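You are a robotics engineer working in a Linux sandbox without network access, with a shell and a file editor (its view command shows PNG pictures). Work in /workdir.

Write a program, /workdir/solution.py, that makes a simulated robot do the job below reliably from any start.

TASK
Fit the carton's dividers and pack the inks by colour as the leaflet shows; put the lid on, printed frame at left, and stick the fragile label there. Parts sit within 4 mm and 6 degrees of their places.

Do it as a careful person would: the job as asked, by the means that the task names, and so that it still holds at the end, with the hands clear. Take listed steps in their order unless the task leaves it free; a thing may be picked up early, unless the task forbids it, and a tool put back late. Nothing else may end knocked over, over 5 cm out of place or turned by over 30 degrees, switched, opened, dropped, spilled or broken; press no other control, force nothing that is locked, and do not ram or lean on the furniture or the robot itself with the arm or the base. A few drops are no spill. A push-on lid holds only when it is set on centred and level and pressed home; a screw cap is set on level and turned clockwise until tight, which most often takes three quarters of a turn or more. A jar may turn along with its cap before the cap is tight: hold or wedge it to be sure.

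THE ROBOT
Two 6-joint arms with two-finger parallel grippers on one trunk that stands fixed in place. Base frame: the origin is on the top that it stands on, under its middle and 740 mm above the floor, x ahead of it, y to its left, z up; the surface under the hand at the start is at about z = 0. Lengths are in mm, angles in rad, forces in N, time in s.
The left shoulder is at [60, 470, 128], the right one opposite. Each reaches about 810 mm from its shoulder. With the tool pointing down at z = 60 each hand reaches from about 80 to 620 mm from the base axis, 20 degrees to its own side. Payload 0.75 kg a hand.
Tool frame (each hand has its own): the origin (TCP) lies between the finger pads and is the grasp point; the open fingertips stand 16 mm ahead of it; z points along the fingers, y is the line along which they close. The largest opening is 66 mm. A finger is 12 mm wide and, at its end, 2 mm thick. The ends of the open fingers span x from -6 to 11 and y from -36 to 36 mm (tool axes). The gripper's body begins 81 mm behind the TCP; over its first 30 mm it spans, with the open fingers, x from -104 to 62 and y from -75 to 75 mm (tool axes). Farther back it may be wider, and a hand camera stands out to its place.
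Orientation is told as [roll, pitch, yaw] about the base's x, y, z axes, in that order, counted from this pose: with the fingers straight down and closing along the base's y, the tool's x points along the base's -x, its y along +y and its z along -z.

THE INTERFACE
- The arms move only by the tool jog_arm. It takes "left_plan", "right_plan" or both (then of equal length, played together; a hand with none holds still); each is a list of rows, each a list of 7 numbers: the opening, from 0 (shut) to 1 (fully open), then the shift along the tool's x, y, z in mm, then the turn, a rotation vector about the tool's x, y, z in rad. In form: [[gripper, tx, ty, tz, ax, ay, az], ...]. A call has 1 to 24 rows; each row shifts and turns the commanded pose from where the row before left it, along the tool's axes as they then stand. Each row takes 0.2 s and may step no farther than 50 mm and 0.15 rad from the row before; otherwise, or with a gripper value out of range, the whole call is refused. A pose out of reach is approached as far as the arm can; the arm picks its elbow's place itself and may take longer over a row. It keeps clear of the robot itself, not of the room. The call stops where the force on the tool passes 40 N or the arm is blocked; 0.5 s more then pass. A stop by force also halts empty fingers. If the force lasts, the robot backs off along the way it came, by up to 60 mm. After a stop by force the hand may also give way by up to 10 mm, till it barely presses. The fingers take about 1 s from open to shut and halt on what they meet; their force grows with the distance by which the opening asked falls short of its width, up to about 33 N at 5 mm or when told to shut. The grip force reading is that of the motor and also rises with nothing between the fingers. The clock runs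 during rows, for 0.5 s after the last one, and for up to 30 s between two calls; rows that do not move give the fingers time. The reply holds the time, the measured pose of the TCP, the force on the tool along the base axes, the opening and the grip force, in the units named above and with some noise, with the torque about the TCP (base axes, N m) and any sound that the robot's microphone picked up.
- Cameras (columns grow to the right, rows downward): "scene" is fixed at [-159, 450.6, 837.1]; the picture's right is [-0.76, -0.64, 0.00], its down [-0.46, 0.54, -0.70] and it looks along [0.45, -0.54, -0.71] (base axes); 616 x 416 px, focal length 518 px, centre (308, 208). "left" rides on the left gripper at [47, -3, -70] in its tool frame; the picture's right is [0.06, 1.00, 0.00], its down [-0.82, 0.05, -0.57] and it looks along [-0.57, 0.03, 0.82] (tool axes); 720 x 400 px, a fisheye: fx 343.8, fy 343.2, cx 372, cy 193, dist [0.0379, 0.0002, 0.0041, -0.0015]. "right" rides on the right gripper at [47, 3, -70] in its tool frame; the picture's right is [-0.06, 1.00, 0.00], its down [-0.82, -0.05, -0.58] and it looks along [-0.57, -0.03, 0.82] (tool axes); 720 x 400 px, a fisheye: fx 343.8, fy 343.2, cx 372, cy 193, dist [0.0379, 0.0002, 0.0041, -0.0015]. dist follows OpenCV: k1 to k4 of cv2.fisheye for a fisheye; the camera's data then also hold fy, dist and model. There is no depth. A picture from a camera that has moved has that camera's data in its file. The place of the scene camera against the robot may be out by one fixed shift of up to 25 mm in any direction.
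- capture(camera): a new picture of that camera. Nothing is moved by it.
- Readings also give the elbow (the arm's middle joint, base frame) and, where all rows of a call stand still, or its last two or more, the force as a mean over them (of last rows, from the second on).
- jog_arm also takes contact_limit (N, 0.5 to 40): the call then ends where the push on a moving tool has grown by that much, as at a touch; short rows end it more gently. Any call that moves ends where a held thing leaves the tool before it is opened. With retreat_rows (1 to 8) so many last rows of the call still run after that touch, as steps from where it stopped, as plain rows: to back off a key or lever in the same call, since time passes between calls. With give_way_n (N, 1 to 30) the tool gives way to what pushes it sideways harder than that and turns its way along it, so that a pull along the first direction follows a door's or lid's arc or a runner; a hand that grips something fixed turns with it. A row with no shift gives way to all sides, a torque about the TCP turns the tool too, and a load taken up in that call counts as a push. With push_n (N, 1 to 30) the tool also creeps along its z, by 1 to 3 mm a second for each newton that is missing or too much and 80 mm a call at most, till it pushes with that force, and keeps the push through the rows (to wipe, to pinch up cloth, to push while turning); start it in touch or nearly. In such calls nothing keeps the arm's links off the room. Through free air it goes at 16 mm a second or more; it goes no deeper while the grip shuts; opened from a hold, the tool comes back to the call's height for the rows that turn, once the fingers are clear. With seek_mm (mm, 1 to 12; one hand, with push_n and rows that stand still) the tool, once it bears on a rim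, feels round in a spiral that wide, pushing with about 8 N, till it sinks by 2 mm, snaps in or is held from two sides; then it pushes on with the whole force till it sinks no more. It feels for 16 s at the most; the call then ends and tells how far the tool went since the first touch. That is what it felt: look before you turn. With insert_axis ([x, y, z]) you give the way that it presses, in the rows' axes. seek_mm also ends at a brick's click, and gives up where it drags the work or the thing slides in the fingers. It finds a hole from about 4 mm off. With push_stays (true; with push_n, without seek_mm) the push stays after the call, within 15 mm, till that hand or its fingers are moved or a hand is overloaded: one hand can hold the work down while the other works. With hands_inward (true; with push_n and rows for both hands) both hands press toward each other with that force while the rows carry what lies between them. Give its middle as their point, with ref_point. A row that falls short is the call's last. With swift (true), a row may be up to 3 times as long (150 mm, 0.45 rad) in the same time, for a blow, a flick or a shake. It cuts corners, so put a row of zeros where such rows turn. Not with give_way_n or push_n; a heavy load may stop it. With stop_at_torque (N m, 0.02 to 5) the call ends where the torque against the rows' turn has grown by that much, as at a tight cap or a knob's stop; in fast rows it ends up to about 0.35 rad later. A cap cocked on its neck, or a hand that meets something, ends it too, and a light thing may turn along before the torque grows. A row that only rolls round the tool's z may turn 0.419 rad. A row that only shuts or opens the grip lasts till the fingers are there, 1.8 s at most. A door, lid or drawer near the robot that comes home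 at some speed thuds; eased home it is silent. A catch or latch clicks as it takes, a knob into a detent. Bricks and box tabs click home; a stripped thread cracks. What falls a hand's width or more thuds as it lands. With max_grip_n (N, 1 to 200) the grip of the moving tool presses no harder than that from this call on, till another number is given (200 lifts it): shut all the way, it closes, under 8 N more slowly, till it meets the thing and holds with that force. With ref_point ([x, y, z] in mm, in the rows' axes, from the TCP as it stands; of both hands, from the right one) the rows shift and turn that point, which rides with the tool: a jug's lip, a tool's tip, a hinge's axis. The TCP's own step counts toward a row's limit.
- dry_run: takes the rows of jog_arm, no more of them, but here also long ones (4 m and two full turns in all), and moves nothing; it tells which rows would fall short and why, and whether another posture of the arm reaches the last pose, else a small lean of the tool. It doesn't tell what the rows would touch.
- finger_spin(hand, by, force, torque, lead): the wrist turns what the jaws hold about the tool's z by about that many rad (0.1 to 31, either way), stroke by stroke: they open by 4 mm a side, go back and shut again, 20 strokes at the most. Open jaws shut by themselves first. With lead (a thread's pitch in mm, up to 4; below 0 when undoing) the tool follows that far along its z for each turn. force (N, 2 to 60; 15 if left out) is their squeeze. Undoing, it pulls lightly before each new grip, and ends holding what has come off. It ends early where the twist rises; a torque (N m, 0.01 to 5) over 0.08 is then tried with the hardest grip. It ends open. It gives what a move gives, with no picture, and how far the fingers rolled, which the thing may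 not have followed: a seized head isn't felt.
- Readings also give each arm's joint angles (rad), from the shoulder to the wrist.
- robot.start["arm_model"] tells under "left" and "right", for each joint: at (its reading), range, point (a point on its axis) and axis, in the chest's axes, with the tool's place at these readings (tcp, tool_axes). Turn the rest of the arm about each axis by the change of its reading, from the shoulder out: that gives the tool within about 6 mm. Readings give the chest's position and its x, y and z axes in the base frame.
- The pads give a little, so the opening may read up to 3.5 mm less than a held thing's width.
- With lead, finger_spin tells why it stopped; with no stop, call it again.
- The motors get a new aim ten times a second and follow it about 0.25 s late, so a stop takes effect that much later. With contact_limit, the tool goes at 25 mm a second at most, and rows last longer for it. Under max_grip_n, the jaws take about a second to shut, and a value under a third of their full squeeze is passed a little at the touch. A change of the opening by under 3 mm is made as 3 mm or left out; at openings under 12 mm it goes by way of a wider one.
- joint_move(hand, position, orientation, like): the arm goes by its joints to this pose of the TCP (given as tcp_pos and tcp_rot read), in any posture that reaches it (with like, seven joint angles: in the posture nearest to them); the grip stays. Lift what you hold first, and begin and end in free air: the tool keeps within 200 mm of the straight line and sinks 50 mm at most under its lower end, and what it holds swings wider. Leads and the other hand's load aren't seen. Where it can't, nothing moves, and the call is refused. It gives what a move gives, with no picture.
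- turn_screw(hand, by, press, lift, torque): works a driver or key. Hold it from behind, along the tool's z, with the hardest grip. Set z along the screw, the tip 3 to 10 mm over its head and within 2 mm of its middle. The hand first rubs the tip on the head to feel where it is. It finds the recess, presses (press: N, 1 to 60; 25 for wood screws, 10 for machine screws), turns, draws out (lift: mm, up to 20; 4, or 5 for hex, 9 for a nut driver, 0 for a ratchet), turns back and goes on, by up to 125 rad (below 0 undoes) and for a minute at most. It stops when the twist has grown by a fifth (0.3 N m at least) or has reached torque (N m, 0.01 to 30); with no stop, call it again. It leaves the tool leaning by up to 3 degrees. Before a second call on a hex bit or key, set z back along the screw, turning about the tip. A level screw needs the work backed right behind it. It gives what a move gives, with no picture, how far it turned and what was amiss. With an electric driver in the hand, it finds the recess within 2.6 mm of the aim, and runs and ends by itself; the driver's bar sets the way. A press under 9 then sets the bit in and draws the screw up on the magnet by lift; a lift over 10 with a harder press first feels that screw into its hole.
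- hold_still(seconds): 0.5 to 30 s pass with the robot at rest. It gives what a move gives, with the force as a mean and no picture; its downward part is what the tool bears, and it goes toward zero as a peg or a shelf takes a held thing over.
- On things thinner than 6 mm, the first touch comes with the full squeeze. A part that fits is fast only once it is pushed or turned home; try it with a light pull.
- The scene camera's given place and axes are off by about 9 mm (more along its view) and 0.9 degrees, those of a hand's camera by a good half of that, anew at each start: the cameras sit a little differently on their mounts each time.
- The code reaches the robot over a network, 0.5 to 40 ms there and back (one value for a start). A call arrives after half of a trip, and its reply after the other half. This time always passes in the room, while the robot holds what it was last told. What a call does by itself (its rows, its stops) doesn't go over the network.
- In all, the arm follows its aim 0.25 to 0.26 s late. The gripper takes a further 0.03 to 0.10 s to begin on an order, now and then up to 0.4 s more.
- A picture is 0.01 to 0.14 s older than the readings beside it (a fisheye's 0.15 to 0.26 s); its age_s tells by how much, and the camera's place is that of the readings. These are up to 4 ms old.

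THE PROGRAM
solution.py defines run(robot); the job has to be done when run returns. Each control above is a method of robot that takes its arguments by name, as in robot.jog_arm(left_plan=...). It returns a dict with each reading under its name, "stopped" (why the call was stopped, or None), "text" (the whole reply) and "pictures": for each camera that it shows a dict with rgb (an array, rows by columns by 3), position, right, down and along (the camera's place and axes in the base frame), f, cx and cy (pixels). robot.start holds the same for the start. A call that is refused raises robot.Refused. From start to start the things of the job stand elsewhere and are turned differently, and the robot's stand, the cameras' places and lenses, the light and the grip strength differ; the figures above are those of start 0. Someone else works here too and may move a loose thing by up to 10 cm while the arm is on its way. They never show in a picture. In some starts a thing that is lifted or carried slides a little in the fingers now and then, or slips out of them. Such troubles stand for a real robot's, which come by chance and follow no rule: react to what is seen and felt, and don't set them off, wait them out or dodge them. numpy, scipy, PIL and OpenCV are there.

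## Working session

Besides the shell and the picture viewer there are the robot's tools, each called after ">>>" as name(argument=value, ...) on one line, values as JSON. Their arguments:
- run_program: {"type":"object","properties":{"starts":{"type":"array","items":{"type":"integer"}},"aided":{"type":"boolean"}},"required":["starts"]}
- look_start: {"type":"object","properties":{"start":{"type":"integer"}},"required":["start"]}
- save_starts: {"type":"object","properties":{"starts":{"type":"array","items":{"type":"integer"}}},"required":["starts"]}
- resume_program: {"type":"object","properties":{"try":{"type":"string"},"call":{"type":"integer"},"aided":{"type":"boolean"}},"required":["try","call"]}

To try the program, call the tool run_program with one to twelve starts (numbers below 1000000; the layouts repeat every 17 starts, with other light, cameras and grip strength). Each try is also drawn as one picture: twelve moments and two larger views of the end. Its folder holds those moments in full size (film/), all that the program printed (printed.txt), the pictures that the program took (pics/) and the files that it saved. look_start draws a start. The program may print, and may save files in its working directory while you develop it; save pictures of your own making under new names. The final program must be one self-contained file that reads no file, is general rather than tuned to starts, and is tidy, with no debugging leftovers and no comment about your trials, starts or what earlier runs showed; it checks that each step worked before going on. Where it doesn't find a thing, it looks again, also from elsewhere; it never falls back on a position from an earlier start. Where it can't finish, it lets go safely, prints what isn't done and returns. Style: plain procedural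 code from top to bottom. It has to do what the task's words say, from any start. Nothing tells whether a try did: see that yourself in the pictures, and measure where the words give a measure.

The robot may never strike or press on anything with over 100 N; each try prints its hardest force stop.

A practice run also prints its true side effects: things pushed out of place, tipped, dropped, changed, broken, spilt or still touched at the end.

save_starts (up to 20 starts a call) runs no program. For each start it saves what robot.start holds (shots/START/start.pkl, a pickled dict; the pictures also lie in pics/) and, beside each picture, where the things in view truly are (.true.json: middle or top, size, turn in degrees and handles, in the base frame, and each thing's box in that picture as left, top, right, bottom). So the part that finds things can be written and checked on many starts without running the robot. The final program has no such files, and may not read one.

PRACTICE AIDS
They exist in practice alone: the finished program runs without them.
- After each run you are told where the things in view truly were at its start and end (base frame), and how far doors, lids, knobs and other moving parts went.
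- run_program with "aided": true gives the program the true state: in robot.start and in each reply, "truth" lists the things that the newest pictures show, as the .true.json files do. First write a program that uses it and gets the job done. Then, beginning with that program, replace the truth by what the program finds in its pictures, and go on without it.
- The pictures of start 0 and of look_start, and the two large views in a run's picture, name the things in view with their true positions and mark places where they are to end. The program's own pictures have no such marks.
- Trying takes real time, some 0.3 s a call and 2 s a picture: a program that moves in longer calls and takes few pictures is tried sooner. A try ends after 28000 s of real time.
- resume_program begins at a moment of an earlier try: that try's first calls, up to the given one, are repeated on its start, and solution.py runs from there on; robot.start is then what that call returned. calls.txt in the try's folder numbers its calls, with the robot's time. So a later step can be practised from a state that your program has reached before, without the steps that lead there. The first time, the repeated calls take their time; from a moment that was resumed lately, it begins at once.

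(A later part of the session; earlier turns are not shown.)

```bash
cd /workdir && cat src/00_head.py src/10_arm.py
```

```text
"""Packs eight ink bottles into a carton with dividers, puts the lid on and sticks the fragile label on it.

The hands first photograph the table from several sides. The edges of the things in these pictures give
both the things' places and the errors of the arms' readings. Every step then looks again from close by.
Poses are 4 x 4 matrices in mm; a thing's own frame lies at the middle of its foot, x along its length.
"""
import cv2
import numpy as np
from numpy.linalg import inv, norm
from scipy.linalg import block_diag
from scipy.optimize import least_squares
from scipy.spatial.transform import Rotation

# The robot.
SIDE = {"left": -1, "right": 1}
OTHER = {"left": "right", "right": "left"}
SHOULDER = {hand: np.array([60.0, -470.0 * side, 128.0]) for hand, side in SIDE.items()}
ELBOW_OFFSET, LINK, HAND, REACH = 59.55, 300.0, 199.8, 592.0
JOINT_LOW = np.array([-2.9, -1.7, 0.5, -2.9, -1.7, -2.95])
JOINT_HIGH = np.array([2.9, 1.17, 2.95, 2.9, 2.1, 2.95])
ERROR_SPREAD = np.repeat([7, 0.015, 0.015, 0.05, 5, 0.004], 3)
CAMERA_PLACE = {hand: (47.25, 2.75 * side, -69.8) for hand, side in SIDE.items()}
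CAMERA_TURN = {hand: Rotation.from_matrix(np.transpose([[-0.06 * side, 0.998, 0], [-0.817, -0.049 * side, -0.575],
                                                        [-0.574, -0.035 * side, 0.818]])).as_rotvec()
               for hand, side in SIDE.items()}
FULL_OPENING = 66.0
PAD = np.array([2.5, 0.0, 8.0])
# One finger in the tool frame, y counted from its pad: its silhouette, the rim of what it hides, and balls that hold it.
FINGER = np.array([[16.5, 20.7, -27.5], [8.46, 0.15, 15.5], [-1.63, 0, 14.9], [-19.7, 5.05, -35]])
FINGER_RIM = np.array([[24, 130, -37], [21, 24, -37], [9, -0.3, 16], [-2, -0.5, 15], [-23, 5.5, -45], [-30, 7.5, -65]])
FINGER_BALLS = np.array([[3, 1, 11, 4], [3, 4, 0, 7], [0, 9, -18, 13], [14, 16, -42, 16], [-14, 16, -42, 16],
                         [0, 18, -65, 26]])
BODY_BALLS = np.array([[0, 55, -96, 24], [0, -55, -96, 24], [0, 0, -100, 36], [55, 0, -84, 30], [-82, 0, -105, 28],
                       [0, 0, -150, 45], [0, 0, -200, 45]])

# The things. Plan: rectangles (x, y, length, width) that show their colour at the heights in levels. Bodies: blocks
# (x, y, length, width, rounding, height) to keep clear of. Width: where the fingers take it. Rise: the first, straight
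# lift. Carry: the hand's height on the way. Way in: shifts along it, heights and tilts that lead into its seat.
CARTON, LID, LABEL = (189, 93, 55), (198, 102, 50), (46, 74, 0.3)
PITCH, FLOOR, LID_SEAT, CAP_RADIUS, MIDDLE = 45.0, 3.0, 34.0, 11.7, 46.0
FAR_EDGE = 560.0
SET_DOWN = [(0, 48, 0), (0, 14, 0)]
KINDS = {
    "carton": dict(plan=[(0, 0, 189, 93)], levels=(2, 53), cell=4, period=180, foot=3, view=250, width=3, squeeze=12,
                   rise=10, carry=142, way_in=SET_DOWN,
                   bodies=[(0, 0, 189, 93, 0, 3), (-93, 0, 3, 93, 0, 55), (93, 0, 3, 93, 0, 55),
                           (0, -45, 189, 3, 0, 55), (0, 45, 189, 3, 0, 55)]),
    "long divider": dict(plan=[(0, 0, 181, 3)], levels=(19, 39), cell=3, period=180, foot=6, view=200, width=3,
                         squeeze=25, rise=20, carry=145, bodies=[(0, 0, 181, 3, 0, 46)],
                         way_in=[(0, 100, 0.2), (0, 72, 0.2), (0, 56, 0.2), (-3, 53, 0.12), (-6, 49, 0.05), (-8, 42, 0.02)]),
    "short divider": dict(plan=[(0, 0, 85, 3)], levels=(19, 39), cell=3, period=180, foot=6, view=170, width=3,
                          squeeze=25, rise=20, carry=145, bodies=[(0, 0, 85, 3, 0, 46)],
                          way_in=[(0, 90, 0), (0, 56, 0)]),
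    "bottle": dict(plan=[(0, 0, 16, 16)], levels=(63, 75), cell=2.5, period=1, foot=0, view=160, width=23.5, squeeze=25,
                   rise=10, carry=172, way_in=[(0, 92, 0), (0, 57, 0)], bodies=[(0, 0, 0, 0, 19, 54), (0, 0, 0, 0, 12, 78)]),
    "lid": dict(plan=[(0, 0, 198, 102)], levels=(3, 48), cell=4, period=180, foot=0, view=250, width=10, squeeze=33,
                rise=10, carry=174, way_in=[(0, 61, 0), (0, 26, 0)], bodies=[(0, 0, 198, 102, 0, 50), (0, 0, 64, 10, 0, 75)]),
    "label": dict(plan=[(0, 0, 46, 74)], levels=(0,), cell=2, period=180, foot=75.3, view=160, width=0.3, squeeze=25,
                  rise=45, carry=190, way_in=[(0, 35, 0), (0, 0, 0)], bodies=[(0, 0, 46, 74, 0, 1)]),
    "rack": dict(plan=[(0, 0, 181, 3), (0, -38, 85, 3), (0, -76, 85, 3), (0, -114, 85, 3)], levels=(9, 39), cell=4,
                 period=360, foot=6, bodies=[(0, -57, 60, 145, 0, 15)]),
    "mat": dict(plan=[(0, 0, 245, 150)], levels=(3,), cell=4, period=180, foot=0, covered=0,
                bodies=[(0, 0, 245, 150, 0, 3)]),
    "feeder": dict(bodies=[(0, 0, 120, 118, 0, 75)]),
    "trunk": dict(bodies=[(0, 0, 0, 0, 58, 70), (0, 0, 0, 0, 40, 900), (60, 470, 0, 0, 70, 170),
                          (60, -470, 0, 0, 70, 170)]),
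    "guard": dict(bodies=[(60, 470, 0, 0, 120, 100), (60, -470, 0, 0, 120, 100)]),
}
# The zones round its shoulders that the robot keeps its hands out of.
GUARD = {"kind": "guard", "pose": np.eye(4)}
# Where a thing is aimed when it has come down on a rim: a little off its seat, to one side after another.
SIDESTEPS = [(0, 0), (0, 0), (0, 0), (0, 1.8), (0, -1.8), (1.8, 0), (-1.8, 0)]

# The leaflet, seen from the carton's printed side: the inks from left to right, and the middle of the lid's frame.
BACK_ROW, FRONT_ROW = ("green", "blue", "red", "yellow"), ("red", "yellow", "green", "blue")
CELLS = [((k - 1.5) * PITCH, y * PITCH, row[k]) for row, y in ((BACK_ROW, 0.5), (FRONT_ROW, -0.5)) for k in (3, 2, 1, 0)]
FRAME_X = -66.2

# Colours: hue, its range, saturations, values; and the mixes of red, green and blue that bring out an edge.
TABLE_COLOUR = np.array([123.0, 154.0, 134.0])
COLOURS = {"card": (35, 22, (0.2, 0.78), (30, 400)), "white": (0, 180, (0, 0.12), (120, 500)),
           "navy": (212, 25, (0.15, 0.7), (20, 130)), "red": (0, 16, (0.25, 1), (70, 500)),
           "green": (138, 20, (0.36, 1), (60, 500)), "blue": (212, 18, (0.3, 1), (85, 500)),
           "yellow": (64, 21, (0.3, 1), (85, 500)), "black": (0, 180, (0, 1), (0, 90)),
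           "glass": (0, 180, (0.4, 1), (0, 500))}
CARD, BRIGHT, WHITE = np.array([[1, 0, -1], [0.7, 0.4, 0.1], [1, -0.9, 0.5]])
INK = {"red": np.array([1, -0.5, -0.5]), "green": np.array([-0.8, 1.1, -0.3]),
       "blue": np.array([-0.8, -0.1, 1]), "yellow": np.array([0.6, 0.6, -1])}

# Places, headings and leans of the hands for the first pictures.
SURVEY = {"left": [(190, 400, 260, 0, 0), (350, 280, 230, 0, 0), (170, 190, 260, -0.3, 0.15), (220, 50, 210, 0, 0),
                   (330, 60, 220, 1.4, 0), (300, 220, 230, -1.57, 0.1), (400, 130, 200, -2.5, 0), (300, 270, 180, -1.45, 0.7)],
          "right": [(190, -400, 260, 0, 0), (390, -470, 230, 0, 0), (330, -330, 260, -1.4, 0), (350, -230, 230, 0, 0),
                    (170, -190, 260, 0.3, 0.15), (220, -50, 210, 0, 0), (330, -60, 220, -1.4, 0), (300, -220, 230, 1.57, 0.1),
                    (400, -130, 200, 2.5, 0), (400, -330, 230, 2.7, 0), (300, -470, 250, 2.6, 0), (300, -270, 180, 1.45, 0.7)]}
UP = np.array([0.0, 0.0, 1.0])

world, arms, things = {}, {}, []


class Stuck(Exception):
    """The job cannot go on."""


class Slipped(Exception):
    """A hand has lost what it held."""
# ---------------------------------------------------------------- poses and kinematics

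def pose(place=(0, 0, 0), turn=(0, 0, 0)):
    """4 x 4 matrix from a position and a rotation vector."""
    m = np.eye(4)
    m[:3, :3] = cv2.Rodrigues(np.array(turn, float))[0]
    m[:3, 3] = place
    return m


def twist(m):
    """Position and rotation vector of a 4 x 4 matrix."""
    return np.r_[m[:3, 3], Rotation.from_matrix(m[:3, :3]).as_rotvec()]


def upright(x, y, z, yaw=0.0):
    return pose((x, y, z), (0, 0, yaw))


def raised(m, height):
    return pose((0, 0, height)) @ m


def heading(m):
    return np.arctan2(m[1, 0], m[0, 0])


def distance(a, b):
    """How far two poses lie apart, a turn counting by what it moves 60 mm from its axis."""
    return norm(twist(inv(a) @ b) * (1, 1, 1, 60, 60, 60))


def wrapped(angle, period=2 * np.pi):
    return (angle + period / 2) % period - period / 2


def carried(m, points):
    return np.asarray(points) @ m[:3, :3].T + m[:3, 3]


def pointing(place, yaw, lean=0.0):
    """Tool pose with the fingers down, the camera facing yaw and the fingers leant that way."""
    return upright(*place, yaw) @ pose(turn=(0, np.pi - lean, 0))


def forward(hand, q):
    upper = pose(SHOULDER[hand], (0, 0, q[0])) @ pose(turn=(0, q[1], 0))
    fore = upper @ pose((ELBOW_OFFSET, 0, LINK), (0, q[2], 0)) @ pose((0, 0, LINK), (0, 0, q[3]))
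    return fore @ pose(turn=(0, q[4], 0)) @ pose((0, 0, HAND), (0, 0, q[5]))


def inverse(hand, tool, near):
    """Joint angles for a tool pose, with the wrist in the posture nearest to the given angles."""
    x, y, z = tool[:3, 3] - HAND * tool[:3, 2] - SHOULDER[hand]
    upper, kink = np.hypot(ELBOW_OFFSET, LINK), np.arctan2(ELBOW_OFFSET, LINK)
    bend = np.arccos(np.clip((x * x + y * y + z * z - upper ** 2 - LINK ** 2) / (2 * upper * LINK), -1, 1))
    lift = np.arctan2(np.hypot(x, y), z) - np.arctan2(LINK * np.sin(bend), upper + LINK * np.cos(bend))
    arm = [np.arctan2(y, x), lift - kink, bend + kink]
    m = (pose(turn=(0, 0, arm[0])) @ pose(turn=(0, lift + bend, 0))).T @ tool
    sign = 1 if m[0, 2] * np.cos(near[3]) + m[1, 2] * np.sin(near[3]) > 0 else -1
    return np.r_[arm, np.arctan2(sign * m[1, 2], sign * m[0, 2]), sign * np.arccos(np.clip(m[2, 2], -1, 1)),
                 np.arctan2(sign * m[2, 1], -sign * m[2, 0])]


def within_limits(q):
    return bool(np.all((q > JOINT_LOW) & (q < JOINT_HIGH)))


def joints(hand):
    """The arm's joint angles as the motors read them."""
    reply, side = world["reply"], SIDE[hand]
    tool = pose(reply[hand + "_tcp_pos"], Rotation.from_euler("xyz", reply[hand + "_tcp_rot"]).as_rotvec())
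    near = np.array(reply[hand + "_joint angles"])[[0, 1, 3, 4, 5, 6]] * [side, 1, 1, side, 1, side]
    return inverse(hand, tool @ pointing((0, 0, 0), 0), near)


def base_error(hand, errors):
    return pose(SHOULDER[hand] + errors[12:15], errors[15:18]) @ pose(-SHOULDER[hand])


def true_tool(hand, q, errors):
    """Where the tool truly is at these readings. Errors: camera mount, joint zeros, arm base; six each."""
    return base_error(hand, errors) @ forward(hand, q + errors[6:12])


def mount(hand, errors):
    """The camera's pose in the tool frame."""
    return pose(errors[:3]) @ pose(CAMERA_PLACE[hand], errors[3:6]) @ pose(turn=CAMERA_TURN[hand])


def tool_now(hand):
    return true_tool(hand, joints(hand), arms[hand]["errors"])


def readings_for(hand, tool, near=np.zeros(6)):
    """The joint readings at which the tool truly has this pose."""
    errors = arms[hand]["errors"]
    return inverse(hand, inv(base_error(hand, errors)) @ tool, near) - errors[6:12]


# ---------------------------------------------------------------- moving

def lead(hand, q, way):
    """How far the joints' aim has to lie beyond q, against sag and against friction in the way they go."""
    tool = forward(hand, q)
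    reach = np.hypot(*(tool[:2, 3] - 130 * tool[:2, 2] - SHOULDER[hand][:2]))
    sag = np.array([0, 0.038 * reach, 10, 0, 0, 0])
    friction = np.array([4.5, 0.025 * reach, 8, 3, 3, 4])
    return (friction * way - sag) / 1000


def drive(hand, path, learn=1.0):
    """Takes the arm through these joint readings, and tells whether it got to the end without a stop. A joint
    does not turn back for a trifle. The share learn of the miss at the end is allowed for from then on."""
    arm, rows, stopped = arms[hand], [], None
    for q in path:
        going = np.abs(q - arm["at"]) > np.where((q - arm["at"]) * arm["way"] < 0, 0.003, 0.0004)
        arm["way"], arm["at"] = np.where(going, np.sign(q - arm["at"]), arm["way"]), np.where(going, q, arm["at"])
        aim = forward(hand, arm["at"] + lead(hand, arm["at"], arm["way"]))
        rows += [[arm["opening"] / FULL_OPENING, *step.tolist()] for step in short_steps(twist(inv(arm["aim"]) @ aim))]
        arm["aim"] = aim
    while rows and not stopped:
        world["reply"] = world["robot"].jog_arm(**{hand + "_plan": rows[:24]})
        rows, stopped = rows[24:], world["reply"]["stopped"]
    if stopped:
        log("STOP", hand, stopped[:150])
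        arm["way"], learn = np.zeros(6), 1.0
    take_bearings(hand, learn)
    if arm["holds"] and ("left the tool" in str(stopped) or world["reply"][hand + "_opening"] < 0.4 * arm["holds"]["width"] - 0.3):
        raise Slipped(hand)
    return not stopped


def take_bearings(hand, share=1.0):
    """Draws the reckoned place of the joints, and of their aim, toward what the motors read."""
    arm = arms[hand]
    arm["at"] = arm["at"] + share * (joints(hand) - arm["at"])
    arm["aim"] = forward(hand, arm["at"] + lead(hand, arm["at"], arm["way"]))


def swing(hand, q):
    """Goes to these readings in a move by joints, which alone takes the wrist through its straight posture."""
    tool, side, robot = forward(hand, q) @ pointing((0, 0, 0), 0), SIDE[hand], world["robot"]
    try:
        world["reply"] = robot.joint_move(
            hand=hand, position=tool[:3, 3].tolist(), orientation=Rotation.from_matrix(tool[:3, :3]).as_euler("xyz").tolist(),
            like=np.insert(q * [side, 1, 1, side, 1, side], 2, 0).tolist())
    except robot.Refused:
        log("NOTE refused swing", hand, q)
        return
    arms[hand]["way"] = np.sign(q - arms[hand]["at"])
    take_bearings(hand)


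def short_steps(row):
    """A shift and turn, cut into steps that the robot takes."""
    count = int(max(norm(row[:3]) / 48, norm(row[3:]) / 0.145)) + 1
    marks = [pose(*np.split(row * k / count, 2)) for k in range(count + 1)]
    return [twist(inv(a) @ b) for a, b in zip(marks, marks[1:])]


def ease(hand):
    """Takes the push off a tool that bears on something."""
    arms[hand].update(at=joints(hand), way=np.zeros(6))
    drive(hand, [joints(hand)], 0)


def rows_needed(start, end, step):
    change = twist(inv(start) @ end)
    return max(norm(change[:3]) / step, norm(change[3:]) / 0.11)


def straight(start, end, step):
    count, change = int(rows_needed(start, end, step)) + 1, twist(inv(start) @ end)
    return [start @ pose(*np.split(change * k / count, 2)) for k in range(1, count + 1)]


def postures(hand, tools, q):
    """The readings q, and those for the tool poses that follow on, each in the posture of the one before."""
    path = [q]
    for tool in tools:
        path.append(readings_for(hand, tool, path[-1]))
    return path


def follow(hand, tools, learn=1.0):
    """Takes the tool through these poses and lets it come to rest."""
    path = postures(hand, tools, joints(hand))
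    return drive(hand, path[1:] + path[-1:], learn)


def slide(hand, target, step=20, learn=1.0):
    """Moves the tool along a straight line."""
    return follow(hand, straight(tool_now(hand), target, step), learn)


def approach(hand, start, end, learn=0.7):
    """Goes on from one pose to another by short steps, which in free air bring the tool ever closer to that line.
    Tells whether it got there without coming down on something."""
    stops = [start] + straight(start, end, 12)
    for a, b in zip(stops, stops[1:]):
        if not follow(hand, straight(a, b, 5), learn) or tool_now(hand)[2, 3] - b[2, 3] > 6:
            return False
    return True


def lifted(hand, tool, height):
    """The pose raised to at least that height, and drawn in toward the shoulder as far as that needs."""
    tool = raised(tool, max(0, height - tool[2, 3]))
    wrist = tool[:3, 3] - HAND * tool[:3, 2] - SHOULDER[hand]
    excess = max(0, 1 - np.sqrt(REACH ** 2 - wrist[2] ** 2) / norm(wrist[:2]))
    return pose((*-excess * wrist[:2], 0)) @ tool


def hand_balls(tool, opening=FULL_OPENING):
    """Centres and radii of balls that hold the hand."""
    fingers = FINGER_BALLS + (0, opening / 2, 0, 0)
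    balls = np.vstack([fingers, fingers * (1, -1, 1, 1), BODY_BALLS])
    return carried(tool, balls[:, :3]), balls[:, 3]


def hand_gap(tool, other_tool, opening=FULL_OPENING):
    (centres, radii), (other_centres, _) = hand_balls(tool, opening), hand_balls(other_tool, opening)
    return np.min(norm(centres[:, None] - other_centres, axis=2) - radii[:, None] - radii)


def route(hand, target, height):
    """Joint readings that lead up, across at that height with all joints turning evenly, and down to a pose.
    The wrist turns over only if it would otherwise meet a limit on the way down."""
    up, *downs = (postures(hand, straight(tool, lifted(hand, tool, height), 25), readings_for(hand, tool, near))
                  for tool, near in ((tool_now(hand), joints(hand)), (target, np.zeros(6)), (target, np.full(6, np.pi))))
    down = max(downs, key=lambda path: all(map(within_limits, path)))
    marks = [forward(hand, q) for q in np.linspace(up[-1], down[-1], 11)]
    count = int(10 * max(rows_needed(a, b, 32) for a, b in zip(marks, marks[1:]))) + 2
    across = [readings_for(hand, lifted(hand, true_tool(hand, q, arms[hand]["errors"]), height), q)
              for q in np.linspace(up[-1], down[-1], count)]
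    return up[1:] + [np.clip(q, JOINT_LOW, JOINT_HIGH) for q in across[1:-1]] + down[::-1]


def take_route(hand, path):
    stretched = [k for k, q in enumerate(path[:-1]) if abs(q[4]) < 0.15]
    if stretched:
        drive(hand, path[:stretched[0]])
        path = path[stretched[-1] + 1:]
        swing(hand, path[0])
    drive(hand, path + path[-1:])


def park(hand):
    take_route(hand, route(hand, pointing((230, -430 * SIDE[hand], 260), 0), 200))


def travel(hand, target, height=140, make_way=True):
    """Takes the tool to a pose by way of that height, and tells whether it got there. If the other hand is in
    the way, that one makes way, or else this one goes round by its resting place."""
    for again in (False, True):
        tools = [true_tool(hand, q, arms[hand]["errors"]) for q in route(hand, target, height)]
        if again or min(hand_gap(tool, tool_now(OTHER[hand])) for tool in tools) < (30 if make_way else 10):
            park(OTHER[hand] if make_way else hand)
        take_route(hand, route(hand, target, height))
        if distance(tool_now(hand), target) < 25:
            return True
        log("NOTE short of target", hand, twist(inv(target) @ tool_now(hand)), joints(hand), world["reply"]["text"].split("\n")[-2:])
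    return False


def set_fingers(hand, opening, **options):
    """Opens or shuts the fingers, and gives the opening that they come to."""
    arms[hand]["opening"] = opening
    row = [opening / FULL_OPENING, 0, 0, 0, 0, 0, 0]
    world["reply"] = world["robot"].jog_arm(**{hand + "_plan": [row] * 3}, **options)
    return world["reply"][hand + "_opening"]
```

```bash
cd /workdir && cat src/20_see.py
```

```text
# ---------------------------------------------------------------- pictures

def project(lens, points):
    """Pixels of points given in the camera's frame (fisheye)."""
    off_axis = np.hypot(points[..., 0], points[..., 1]) + 1e-9
    angle = np.arctan2(off_axis, points[..., 2])
    scale = angle * np.polyval([*lens["dist"][::-1], 1], angle ** 2) / off_axis
    return points[..., :2] * scale[..., None] * (lens["f"], lens["fy"]) + (lens["cx"], lens["cy"])


def sample(image, pixels):
    grid = pixels.reshape(len(pixels), -1, 2).astype(np.float32)
    return cv2.remap(image, grid, None, cv2.INTER_LINEAR).reshape(pixels.shape[:-1] + image.shape[2:])


def camera(shot):
    errors = arms[shot["hand"]]["errors"]
    return true_tool(shot["hand"], shot["q"], errors) @ mount(shot["hand"], errors)


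def pixels_of(shot, points):
    return project(shot["lens"], carried(inv(camera(shot)), points))


def grid(xs, ys, z):
    return np.stack(np.broadcast_arrays(xs[:, None], ys[None, :], float(z)), -1)


def capture(hand):
    lens = world["robot"].capture(camera=hand)["pictures"][hand]
    return {"hand": hand, "q": joints(hand), "opening": world["reply"][hand + "_opening"], "lens": lens}


def develop(shot):
    """Masks the hand's own fingers out and evens out the colours by those of the table."""
    lens, hand = shot["lens"], shot["hand"]
    rgb = np.asarray(lens["rgb"], np.float32)
    free = np.zeros(rgb.shape[:2], np.uint8)
    free[3:-3, 3:-3] = 1
    rim = np.vstack([np.linspace(a, b, 12) for a, b in zip(FINGER_RIM, FINGER_RIM[1:])])
    for side in (-1, 1):
        finger = (rim + (0, shot["opening"] / 2, 0)) * (1, side, 1)
        line = project(lens, carried(inv(mount(hand, arms[hand]["errors"])), finger))
        cv2.fillPoly(free, [np.vstack([line, (lens["cx"] + side * 900, 900)]).astype(np.int32)], 0)
    shot["free"] = cv2.erode(free, np.ones((5, 5), np.uint8)).astype(np.float32)
    spots = pixels_of(shot, grid(np.arange(100, 600, 5), np.arange(-560, 400, 5), 0))
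    seen = sample(rgb, spots)[sample(shot["free"], spots) > 0.99]
    seen = seen[(seen[:, 1] > 1.04 * seen[:, 0]) & (seen[:, 1] > seen[:, 2]) & (seen[:, 1] > 50)]
    if len(seen) > 200:
        arms[hand]["gain"] = (TABLE_COLOUR / np.median(seen, 0)).astype(np.float32)
    shot["image"] = rgb * arms[hand]["gain"]
    return shot


def likeness(shot, pixels):
    """The picture redrawn, bright where it has the colour of these pixels or a lighter shade of it."""
    colour = np.median(sample(shot["image"], pixels), 0) + 1
    change = shot["image"] - colour
    change -= np.maximum(change @ colour, 0)[..., None] * colour / (colour @ colour)
    return dict(shot, image=-norm(change, axis=2, keepdims=True) * np.ones(3, np.float32))


def has_colour(image, colour):
    hue, saturation, value = np.moveaxis(cv2.cvtColor(image, cv2.COLOR_RGB2HSV), 2, 0)
    mean_hue, hue_range, saturations, values = COLOURS[colour]
    return ((np.abs(wrapped(hue - mean_hue, 360)) <= hue_range) & (saturation >= saturations[0])
            & (saturation <= saturations[1]) & (value >= values[0]) & (value <= values[1]))


# ---------------------------------------------------------------- finding things roughly, by colour

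def gaps(points, others):
    """Distance from each point to the nearest of these things."""
    nearest = np.full(points.shape[:-1], 999.0)
    for other in others:
        local = carried(inv(other["pose"]), points)
        for x, y, length, width, rounding, height in KINDS[other["kind"]]["bodies"]:
            aside = norm(np.maximum(np.abs(local[..., :2] - (x, y)) - (length / 2, width / 2), 0), axis=-1) - rounding
            beyond = np.maximum(local[..., 2] - height, -local[..., 2] if other.get("askew") else 0)
            nearest = np.minimum(nearest, np.hypot(np.maximum(aside, 0), np.maximum(beyond, 0)))
    return nearest


def apart_from(thing):
    """All things but this one and those that go with it."""
    return [other for other in things if other is not thing and other.get("holder") is not thing]


def facing_like(place, model):
    """The pose, or the pose turned half round, whichever heads more like the model."""
    return place if np.cos(heading(place) - heading(model)) > 0 else place @ upright(0, 0, 0, np.pi)


def search(shots, thing, centre=(390, -50), reach=(340, 590)):
    """The best upright pose of a thing by the outline of its colour."""
    kind = KINDS[thing["kind"]]
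    cell, foot = kind["cell"], thing["pose"][2, 3] if "pose" in thing else kind["foot"]
    xs, ys = (np.arange(c - r, c + r, cell) for c, r in zip(centre, reach))
    votes, views = 0, 0
    for shot in shots:
        mask = has_colour(shot["image"], thing["colour"]).astype(np.float32)
        levels = [pixels_of(shot, grid(xs, ys, foot + z)) for z in kind["levels"]]
        seen = np.min([sample(shot["free"], level) for level in levels], 0)
        votes += seen * (2 * np.min([sample(mask, level) for level in levels], 0) - 1)
        views += seen
    untaken = gaps(grid(xs, ys, foot + kind["levels"][0]), apart_from(thing)) > 5
    votes = np.where(untaken, votes / np.maximum(views, min(len(shots), 3)), kind.get("covered", -1)).astype(np.float32)
    corners = [np.array([[-1, -1], [-1, 1], [1, 1], [1, -1]]) * (length / 2, width / 2) + (x, y)
               for x, y, length, width in kind["plan"]]
    half = int(norm(corners, axis=2).max() / cell) + 7
    best = (None, -9)
    for yaw in np.radians(np.arange(0, kind["period"], 5)):
        turned = np.round(np.dot(corners, upright(0, 0, 0, yaw)[:2, :2].T)[..., ::-1] / cell + half).astype(np.int32)
        inside, hull = np.zeros((2, 2 * half + 1, 2 * half + 1), np.float32)
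        cv2.fillPoly(inside, list(turned), 1)
        cv2.fillConvexPoly(hull, cv2.convexHull(np.vstack(turned)), 1)
        ring = cv2.dilate(hull, np.ones((9, 9))) - cv2.dilate(hull, np.ones((3, 3)))
        match = cv2.filter2D(votes, -1, inside / inside.sum() - ring / ring.sum(), borderType=cv2.BORDER_CONSTANT) / 2
        i, j = np.unravel_index(match.argmax(), match.shape)
        if match[i, j] > best[1]:
            best = (upright(xs[i], ys[j], foot, yaw), match[i, j])
    return facing_like(best[0], thing["pose"]) if "pose" in thing and kind["period"] == 180 else best[0]


def skin(thing):
    """Points all over a bottle or the lid, their outward normals, the colours that it has, and which of them each point has."""
    if thing["kind"] == "lid":
        cube = np.array(list(np.ndindex(3, 3, 3))) - 1.0
        faces = [(0.94 * spot + 0.06 * out, out) for out in cube[norm(cube, axis=1) == 1] for spot in cube[cube @ out == 1]]
        rows = [[*((spot + UP) * LID / 2), *out, 0] for spot, out in faces if norm(spot - UP) > 0.1]
        rows, colours = np.array(rows + [[x, 0, 75, *UP, 1] for x in (-26, -13, 0, 13, 26)]), ("white", "black")
    else:
        rings = [(9, 78, 1), (11.7, 76.5, 1), (11.7, 69, 1), (11.7, 62.5, 1), (17, 47, 2), (19, 38, 1), (19, 34.5, 1), (19, 30, 0),
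                 (19, 22, 0), (19, 14.5, 0), (18.5, 4, 2)]
        rows = np.array([[radius * x, radius * y, z, *(UP if radius < 10 else (x, y, 0.4 * (z > 40))), colour] for radius, z, colour in rings
                         for x, y in zip(np.cos(np.arange(12) * np.pi / 6), np.sin(np.arange(12) * np.pi / 6))])
        colours = ("white", thing["colour"], "glass")
    return rows[:, :3], rows[:, 3:6], colours, rows[:, 6:] == np.arange(len(colours))


def colour_fits(shots, masks, thing, middles, turns):
    """How well a thing in each of these poses fits the colours of the pictures, by 1 a picture at most.
    A bottle that has dropped into a cell stands upright there, and shows little but its cap."""
    points, normals, _, painted = skin(thing)
    turns, sunk, total = turns.as_matrix(), in_carton(middles, 54), 0
    spots = np.einsum("kij,nj->kni", turns, points - UP * MIDDLE) + middles[:, None]
    for shot, mask in zip(shots, masks):
        toward = np.einsum("kij,ki->kj", turns, camera(shot)[:3, 3] - middles)
        facing = np.clip(toward @ normals.T / norm(toward, axis=1)[:, None], 0, 0.5)
        shares = np.einsum("kn,knc,nc->kc", facing, sample(mask, pixels_of(shot, spots)), painted) / (facing @ painted + 0.3)
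        total += np.where(sunk, 0.4 * shares[:, 1] * (turns[:, 2, 2] > 0.995), shares.prod(1))
    lowest, solid = spots[..., 2].min(1), [other for other in apart_from(thing) if other["kind"] not in ("label", "bottle")]
    return total * ((gaps(middles, solid) > 8) & (lowest > -3) & (lowest < 80))


def search_askew(shots, thing, spread):
    """The pose, at any tilt, in which a bottle or the lid fits the pictures best, and that fit. Many poses are tried:
    near where it was, flat on the table farther off, and in the cells. The best ones are varied by less and less."""
    (points, _, colours, _), is_lid, chance = skin(thing), thing["kind"] == "lid", np.random.default_rng(0)
    masks = [np.dstack([has_colour(shot["image"], colour) for colour in colours]) * shot["free"][..., None] for shot in shots]
    for twin in [other for other in apart_from(thing) if other.get("name") == thing["name"]]:
        for shot, mask in zip(shots, masks):
            cv2.fillConvexPoly(mask, cv2.convexHull(pixels_of(shot, carried(twin["pose"], points)).astype(np.int32)), 0)
    last = middle_of(thing)[:2]
    flat = Rotation.from_rotvec(chance.uniform(0, 2 * np.pi, (24000, 1)) * UP) * Rotation.from_rotvec((0, 0 if is_lid else np.pi / 2, 0))
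    turns = Rotation.concatenate([Rotation.random(12000, chance), flat, Rotation.identity(len(CELLS))])
    middles = np.r_[np.c_[chance.normal(last, 50, (12000, 2)), chance.uniform(10, 120, 12000)],
                    np.c_[chance.normal(last, spread, (24000, 2)), np.full(24000, MIDDLE if is_lid else 20)],
                    carried(world["carton"]["pose"], [(x, y, FLOOR + MIDDLE) for x, y, _ in CELLS])]
    for scale in 0.72 ** np.arange(10):
        blurred = [cv2.GaussianBlur(mask, (0, 0), 1.5 + 4 * scale) for mask in masks]
        fits = np.concatenate([colour_fits(shots, blurred, thing, middles[k:k + 3000], turns[k:k + 3000])
                               for k in range(0, len(middles), 3000)])
        best = np.argsort(-fits)[:int(10 + 150 * scale)]
        found = pose(middles[best[0]], turns[best[0]].as_rotvec()) @ pose(-UP * MIDDLE), fits[best[0]]
        parents, sway = np.resize(best, 3000), scale * (np.arange(3000) >= len(best))[:, None]
        middles = middles[parents] + sway * chance.normal(0, 9, (3000, 3))
        turns = Rotation.from_rotvec(sway * chance.normal(0, 0.15 if is_lid else 0.35, (3000, 3))) * turns[parents]
    return found


def middle_of(thing, share=0.6):
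    return carried(thing["pose"], UP * KINDS[thing["kind"]]["bodies"][-1][5] * share)


def in_carton(points, height):
    """Whether points lie within the carton's walls, and below that height."""
    return np.all(np.abs(carried(inv(world["carton"]["pose"]), points)) < (CARTON[0] / 2, CARTON[1] / 2, height), axis=-1)


# ---------------------------------------------------------------- finding things exactly, by their edges

def edge(start, end, outward, contrast, pitch=4.0):
    """Points along an edge, a row each: place, direction, outward side, and the colour mix that falls across it."""
    length = norm(np.subtract(end, start))
    places = np.linspace(start, end, max(2, int(length / pitch)) + 2)[1:-1]
    return np.c_[places, np.tile(np.r_[np.subtract(end, start) / length, outward, contrast], (len(places), 1))]


def box_edges(eye, size, contrast, top_contrast=None, foot=0.0, bottom=True, pitch=4.0):
    """Silhouette of a box seen from eye, with the near edges of its top if these show."""
    low = np.array([[1, 1, 0], [-1, 1, 0], [-1, -1, 0], [1, -1, 0]]) * np.divide(size, 2) + UP * foot
    high, normals = low + UP * size[2], np.array([[0, 1, 0], [-1, 0, 0], [0, -1, 0], [1, 0, 0]])
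    facing = np.sum((eye - high) * normals, 1) / norm(eye - high, axis=1)
    found = []
    for a in range(-1, 3):
        if facing[a] <= 0:
            found.append(edge(high[a], high[a + 1], normals[a], contrast, pitch))
        elif bottom:
            found.append(edge(low[a], low[a + 1], normals[a] - UP, contrast, pitch))
        if facing[a] > 0.15 and top_contrast is not None:
            found.append(edge(high[a], high[a + 1], normals[a], top_contrast, pitch))
        if facing[a] * facing[a - 1] < 0 and size[2] > 10:
            found.append(edge(low[a], high[a], normals[a] + normals[a - 1], contrast, pitch))
    return np.vstack(found)


def cap_edges(eye, ink):
    """The silhouette of a bottle's cap: its two sides, and the far part of its top's rim."""
    toward, grazing = np.arctan2(eye[1], eye[0]), np.arccos(min(1, CAP_RADIUS / np.hypot(*eye[:2])))
    angles = toward + np.r_[grazing, -grazing, np.linspace(1.45, 2 * np.pi - 1.45, 18)]
    sides, rim = np.split(np.c_[np.cos(angles), np.sin(angles), 0 * angles], [2])
    return ([edge(out * CAP_RADIUS + 61 * UP, out * CAP_RADIUS + 78 * UP, out, ink, 2.5) for out in sides]
            + [np.c_[rim * CAP_RADIUS + 78 * UP, np.cross(UP, rim), rim, np.tile(ink + 0.3 * BRIGHT, (len(rim), 1))]])


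def divider_edges(eye, length):
    edges = box_edges(eye, (length, 3, 46), BRIGHT, BRIGHT, bottom=False, pitch=3.0)
    in_slot = (length > 100) & (np.abs(wrapped(edges[:, 0], PITCH)) < 6) & (np.abs(edges[:, 0]) < 60)
    ends = edges[:, 5] != 0
    edges[ends, 9:] = CARD
    return edges[~in_slot & ~(ends & (edges[:, 2] < 15))]


def outline(thing, eye):
    """The edges of a thing that show from eye, all in the thing's own frame."""
    kind = thing["kind"]
    if kind == "fingers":
        found = []
        for side in (-1, 1):
            a, b, c, d = (FINGER + (0, thing["opening"] / 2, 0)) * (1, side, 1)
            found += [edge(a, b, (1, 0, 0), -BRIGHT, 2), edge(b, c, (0, -side, 0), -BRIGHT, 1),
                      edge(c, d, (0, -side, 0), -BRIGHT, 2)]
    elif kind == "carton":
        found = [box_edges(eye, CARTON, CARD, BRIGHT)]
        found += [edge((-85, s * 43.5, 55), (85, s * 43.5, 55), (0, -s, 0), BRIGHT) for s in (-1, 1)]
    elif kind == "rack":
        found = [divider_edges(eye - (0, y, 0), length) + np.eye(12)[1] * y for _, y, length, _ in KINDS[kind]["plan"]]
    elif "gripped at" in thing:
        edges = box_edges(eye, (*KINDS[kind]["plan"][0][2:], 46), BRIGHT, pitch=3.0)
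        found = [edges[(np.abs(edges[:, 0] - thing["gripped at"]) > 14) | (edges[:, 2] < 20)]]
    elif "divider" in kind:
        found = [divider_edges(eye, KINDS[kind]["plan"][0][2])]
    elif kind == "bottle":
        found = cap_edges(eye, INK[thing["colour"]])
    elif kind == "lid":
        found = [box_edges(eye, LID, WHITE, BRIGHT), box_edges(eye, (64, 10, 7.5), -BRIGHT, foot=67.5, pitch=2.0)]
    else:
        found = [box_edges(1000 * UP, LABEL, INK["red"], pitch=2.0)]
    return np.vstack(found)


def edge_pixels(shot, thing, seen_as):
    """The thing's edge points that can be seen, with their pixels and outward normals in the picture."""
    edges = outline(thing, inv(seen_as)[:3, 3])
    pixels, along, out = (project(shot["lens"], carried(seen_as, edges[:, :3] + 0.1 * step))
                          for step in (0, edges[:, 3:6], edges[:, 6:9]))
    normals = (along - pixels)[:, ::-1] * (1, -1)
    normals *= (np.sign(np.sum(normals * (out - pixels), 1)) / (norm(normals, axis=1) + 1e-12))[:, None]
    shows = (sample(shot["free"], pixels) > 0.99) & (norm(along - pixels, axis=1) > 0.012)
    return edges[shows], pixels[shows], normals[shows], shows.mean()


def edge_offsets(shot, edges, pixels, normals, span):
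    """How far along its normal the picture's edge lies from each point, and whether there is one."""
    steps = np.arange(-span - 1, span + 1.1, 0.5)
    line = pixels[:, None] + steps[:, None] * normals[:, None]
    across = (normals[:, ::-1] * (1, -1))[:, None]
    profile = np.einsum("nsc,nc->ns", sum(sample(shot["image"], line + k * across) for k in (-1.5, 0, 1.5)) / 3, edges[:, 9:])
    fall = (profile[:, :-2] - profile[:, 2:]) * (sample(shot["free"], line[:, 1:-1]) > 0.99)
    before, here, after, steps = fall[:, :-2], fall[:, 1:-1], fall[:, 2:], steps[2:-2]
    merit = (here >= before) * (here > after) * np.sqrt(np.maximum(here, 0)) * np.exp(-0.5 * (steps / span) ** 2)
    pick = np.arange(len(edges)), merit.argmax(1)
    between = 0.25 * (before - after)[pick] / np.minimum((before - 2 * here + after)[pick], -1e-6)
    return steps[pick[1]] + between, (merit[pick] > 0) & (here[pick] > 4)


def sight(shot, thing, guess, spread, depth=0.0):
    """Fits a thing's edges in a picture, from a guess of its pose in the camera's frame that is good to
    spread (mm and rad in its own axes) and to the share depth of its distance. None if it is not there."""
    doubt = np.c_[np.diag(spread), depth * np.r_[inv(guess)[:3, 3], 0, 0, 0]]
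    seen_as, chance = guess, np.random.default_rng(0)
    for blur, scale in ((4, 1), (3, 0.5), (2, 0.25), (1.2, 0.1)):
        edges, _, normals, _ = edge_pixels(shot, thing, seen_as)
        if len(edges) < 12:
            return None
        edges, normals = edges[::len(edges) // 100 + 1], normals[::len(edges) // 100 + 1]
        trials = np.vstack([np.zeros(6), scale * chance.normal(size=(500, 7)) @ doubt.T])
        points = edges[:, :3] + trials[:, None, :3] + np.cross(trials[:, None, 3:], edges[:, :3])
        pixels, image = project(shot["lens"], carried(seen_as, points)), cv2.GaussianBlur(shot["image"], (0, 0), blur)
        fall = np.einsum("knc,nc->kn", sample(image, pixels - blur * normals) - sample(image, pixels + blur * normals), edges[:, 9:])
        merit = np.sum(np.tanh(fall / 30) * (sample(shot["free"], pixels) > 0.99), 1)
        seen_as = seen_as @ pose(*np.split(trials[merit.argmax()], 2))
    prior = block_diag(inv(doubt @ doubt.T), 1 / 0.4 ** 2)
    for span in (6, 4, 3, 2, 2):
        edges, pixels, normals, share = edge_pixels(shot, thing, seen_as)
        if len(edges) < 12:
            return None
        offsets, found = edge_offsets(shot, edges, pixels, normals, span)
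        slopes = [np.sum((project(shot["lens"], carried(seen_as @ pose(*np.split(step, 2)), edges[:, :3])) - pixels) * normals, 1)
                  for step in 1e-4 * np.eye(6)]
        slopes = np.c_[np.transpose(slopes) / 1e-4, np.ones(len(edges))]
        so_far, step = np.r_[twist(inv(guess) @ seen_as), 0], np.zeros(7)
        for _ in range(4):
            weighted = slopes.T * found / (1 + (3 * (offsets - slopes @ step) / span) ** 2) ** 2
            step = np.linalg.solve(weighted @ slopes + prior, weighted @ offsets - prior @ so_far)
        seen_as = seen_as @ pose(step[:3], step[3:6])
    fit = np.mean(found & (np.abs(offsets - slopes @ step) < 1))
    covariance = inv(weighted @ slopes + np.diag([1e-4] * 3 + [1] * 3 + [prior[6, 6]]))[:6, :6]
    return {"shot": shot, "thing": thing, "seen_as": seen_as, "covariance": covariance, "fit": fit, "share": share}
```

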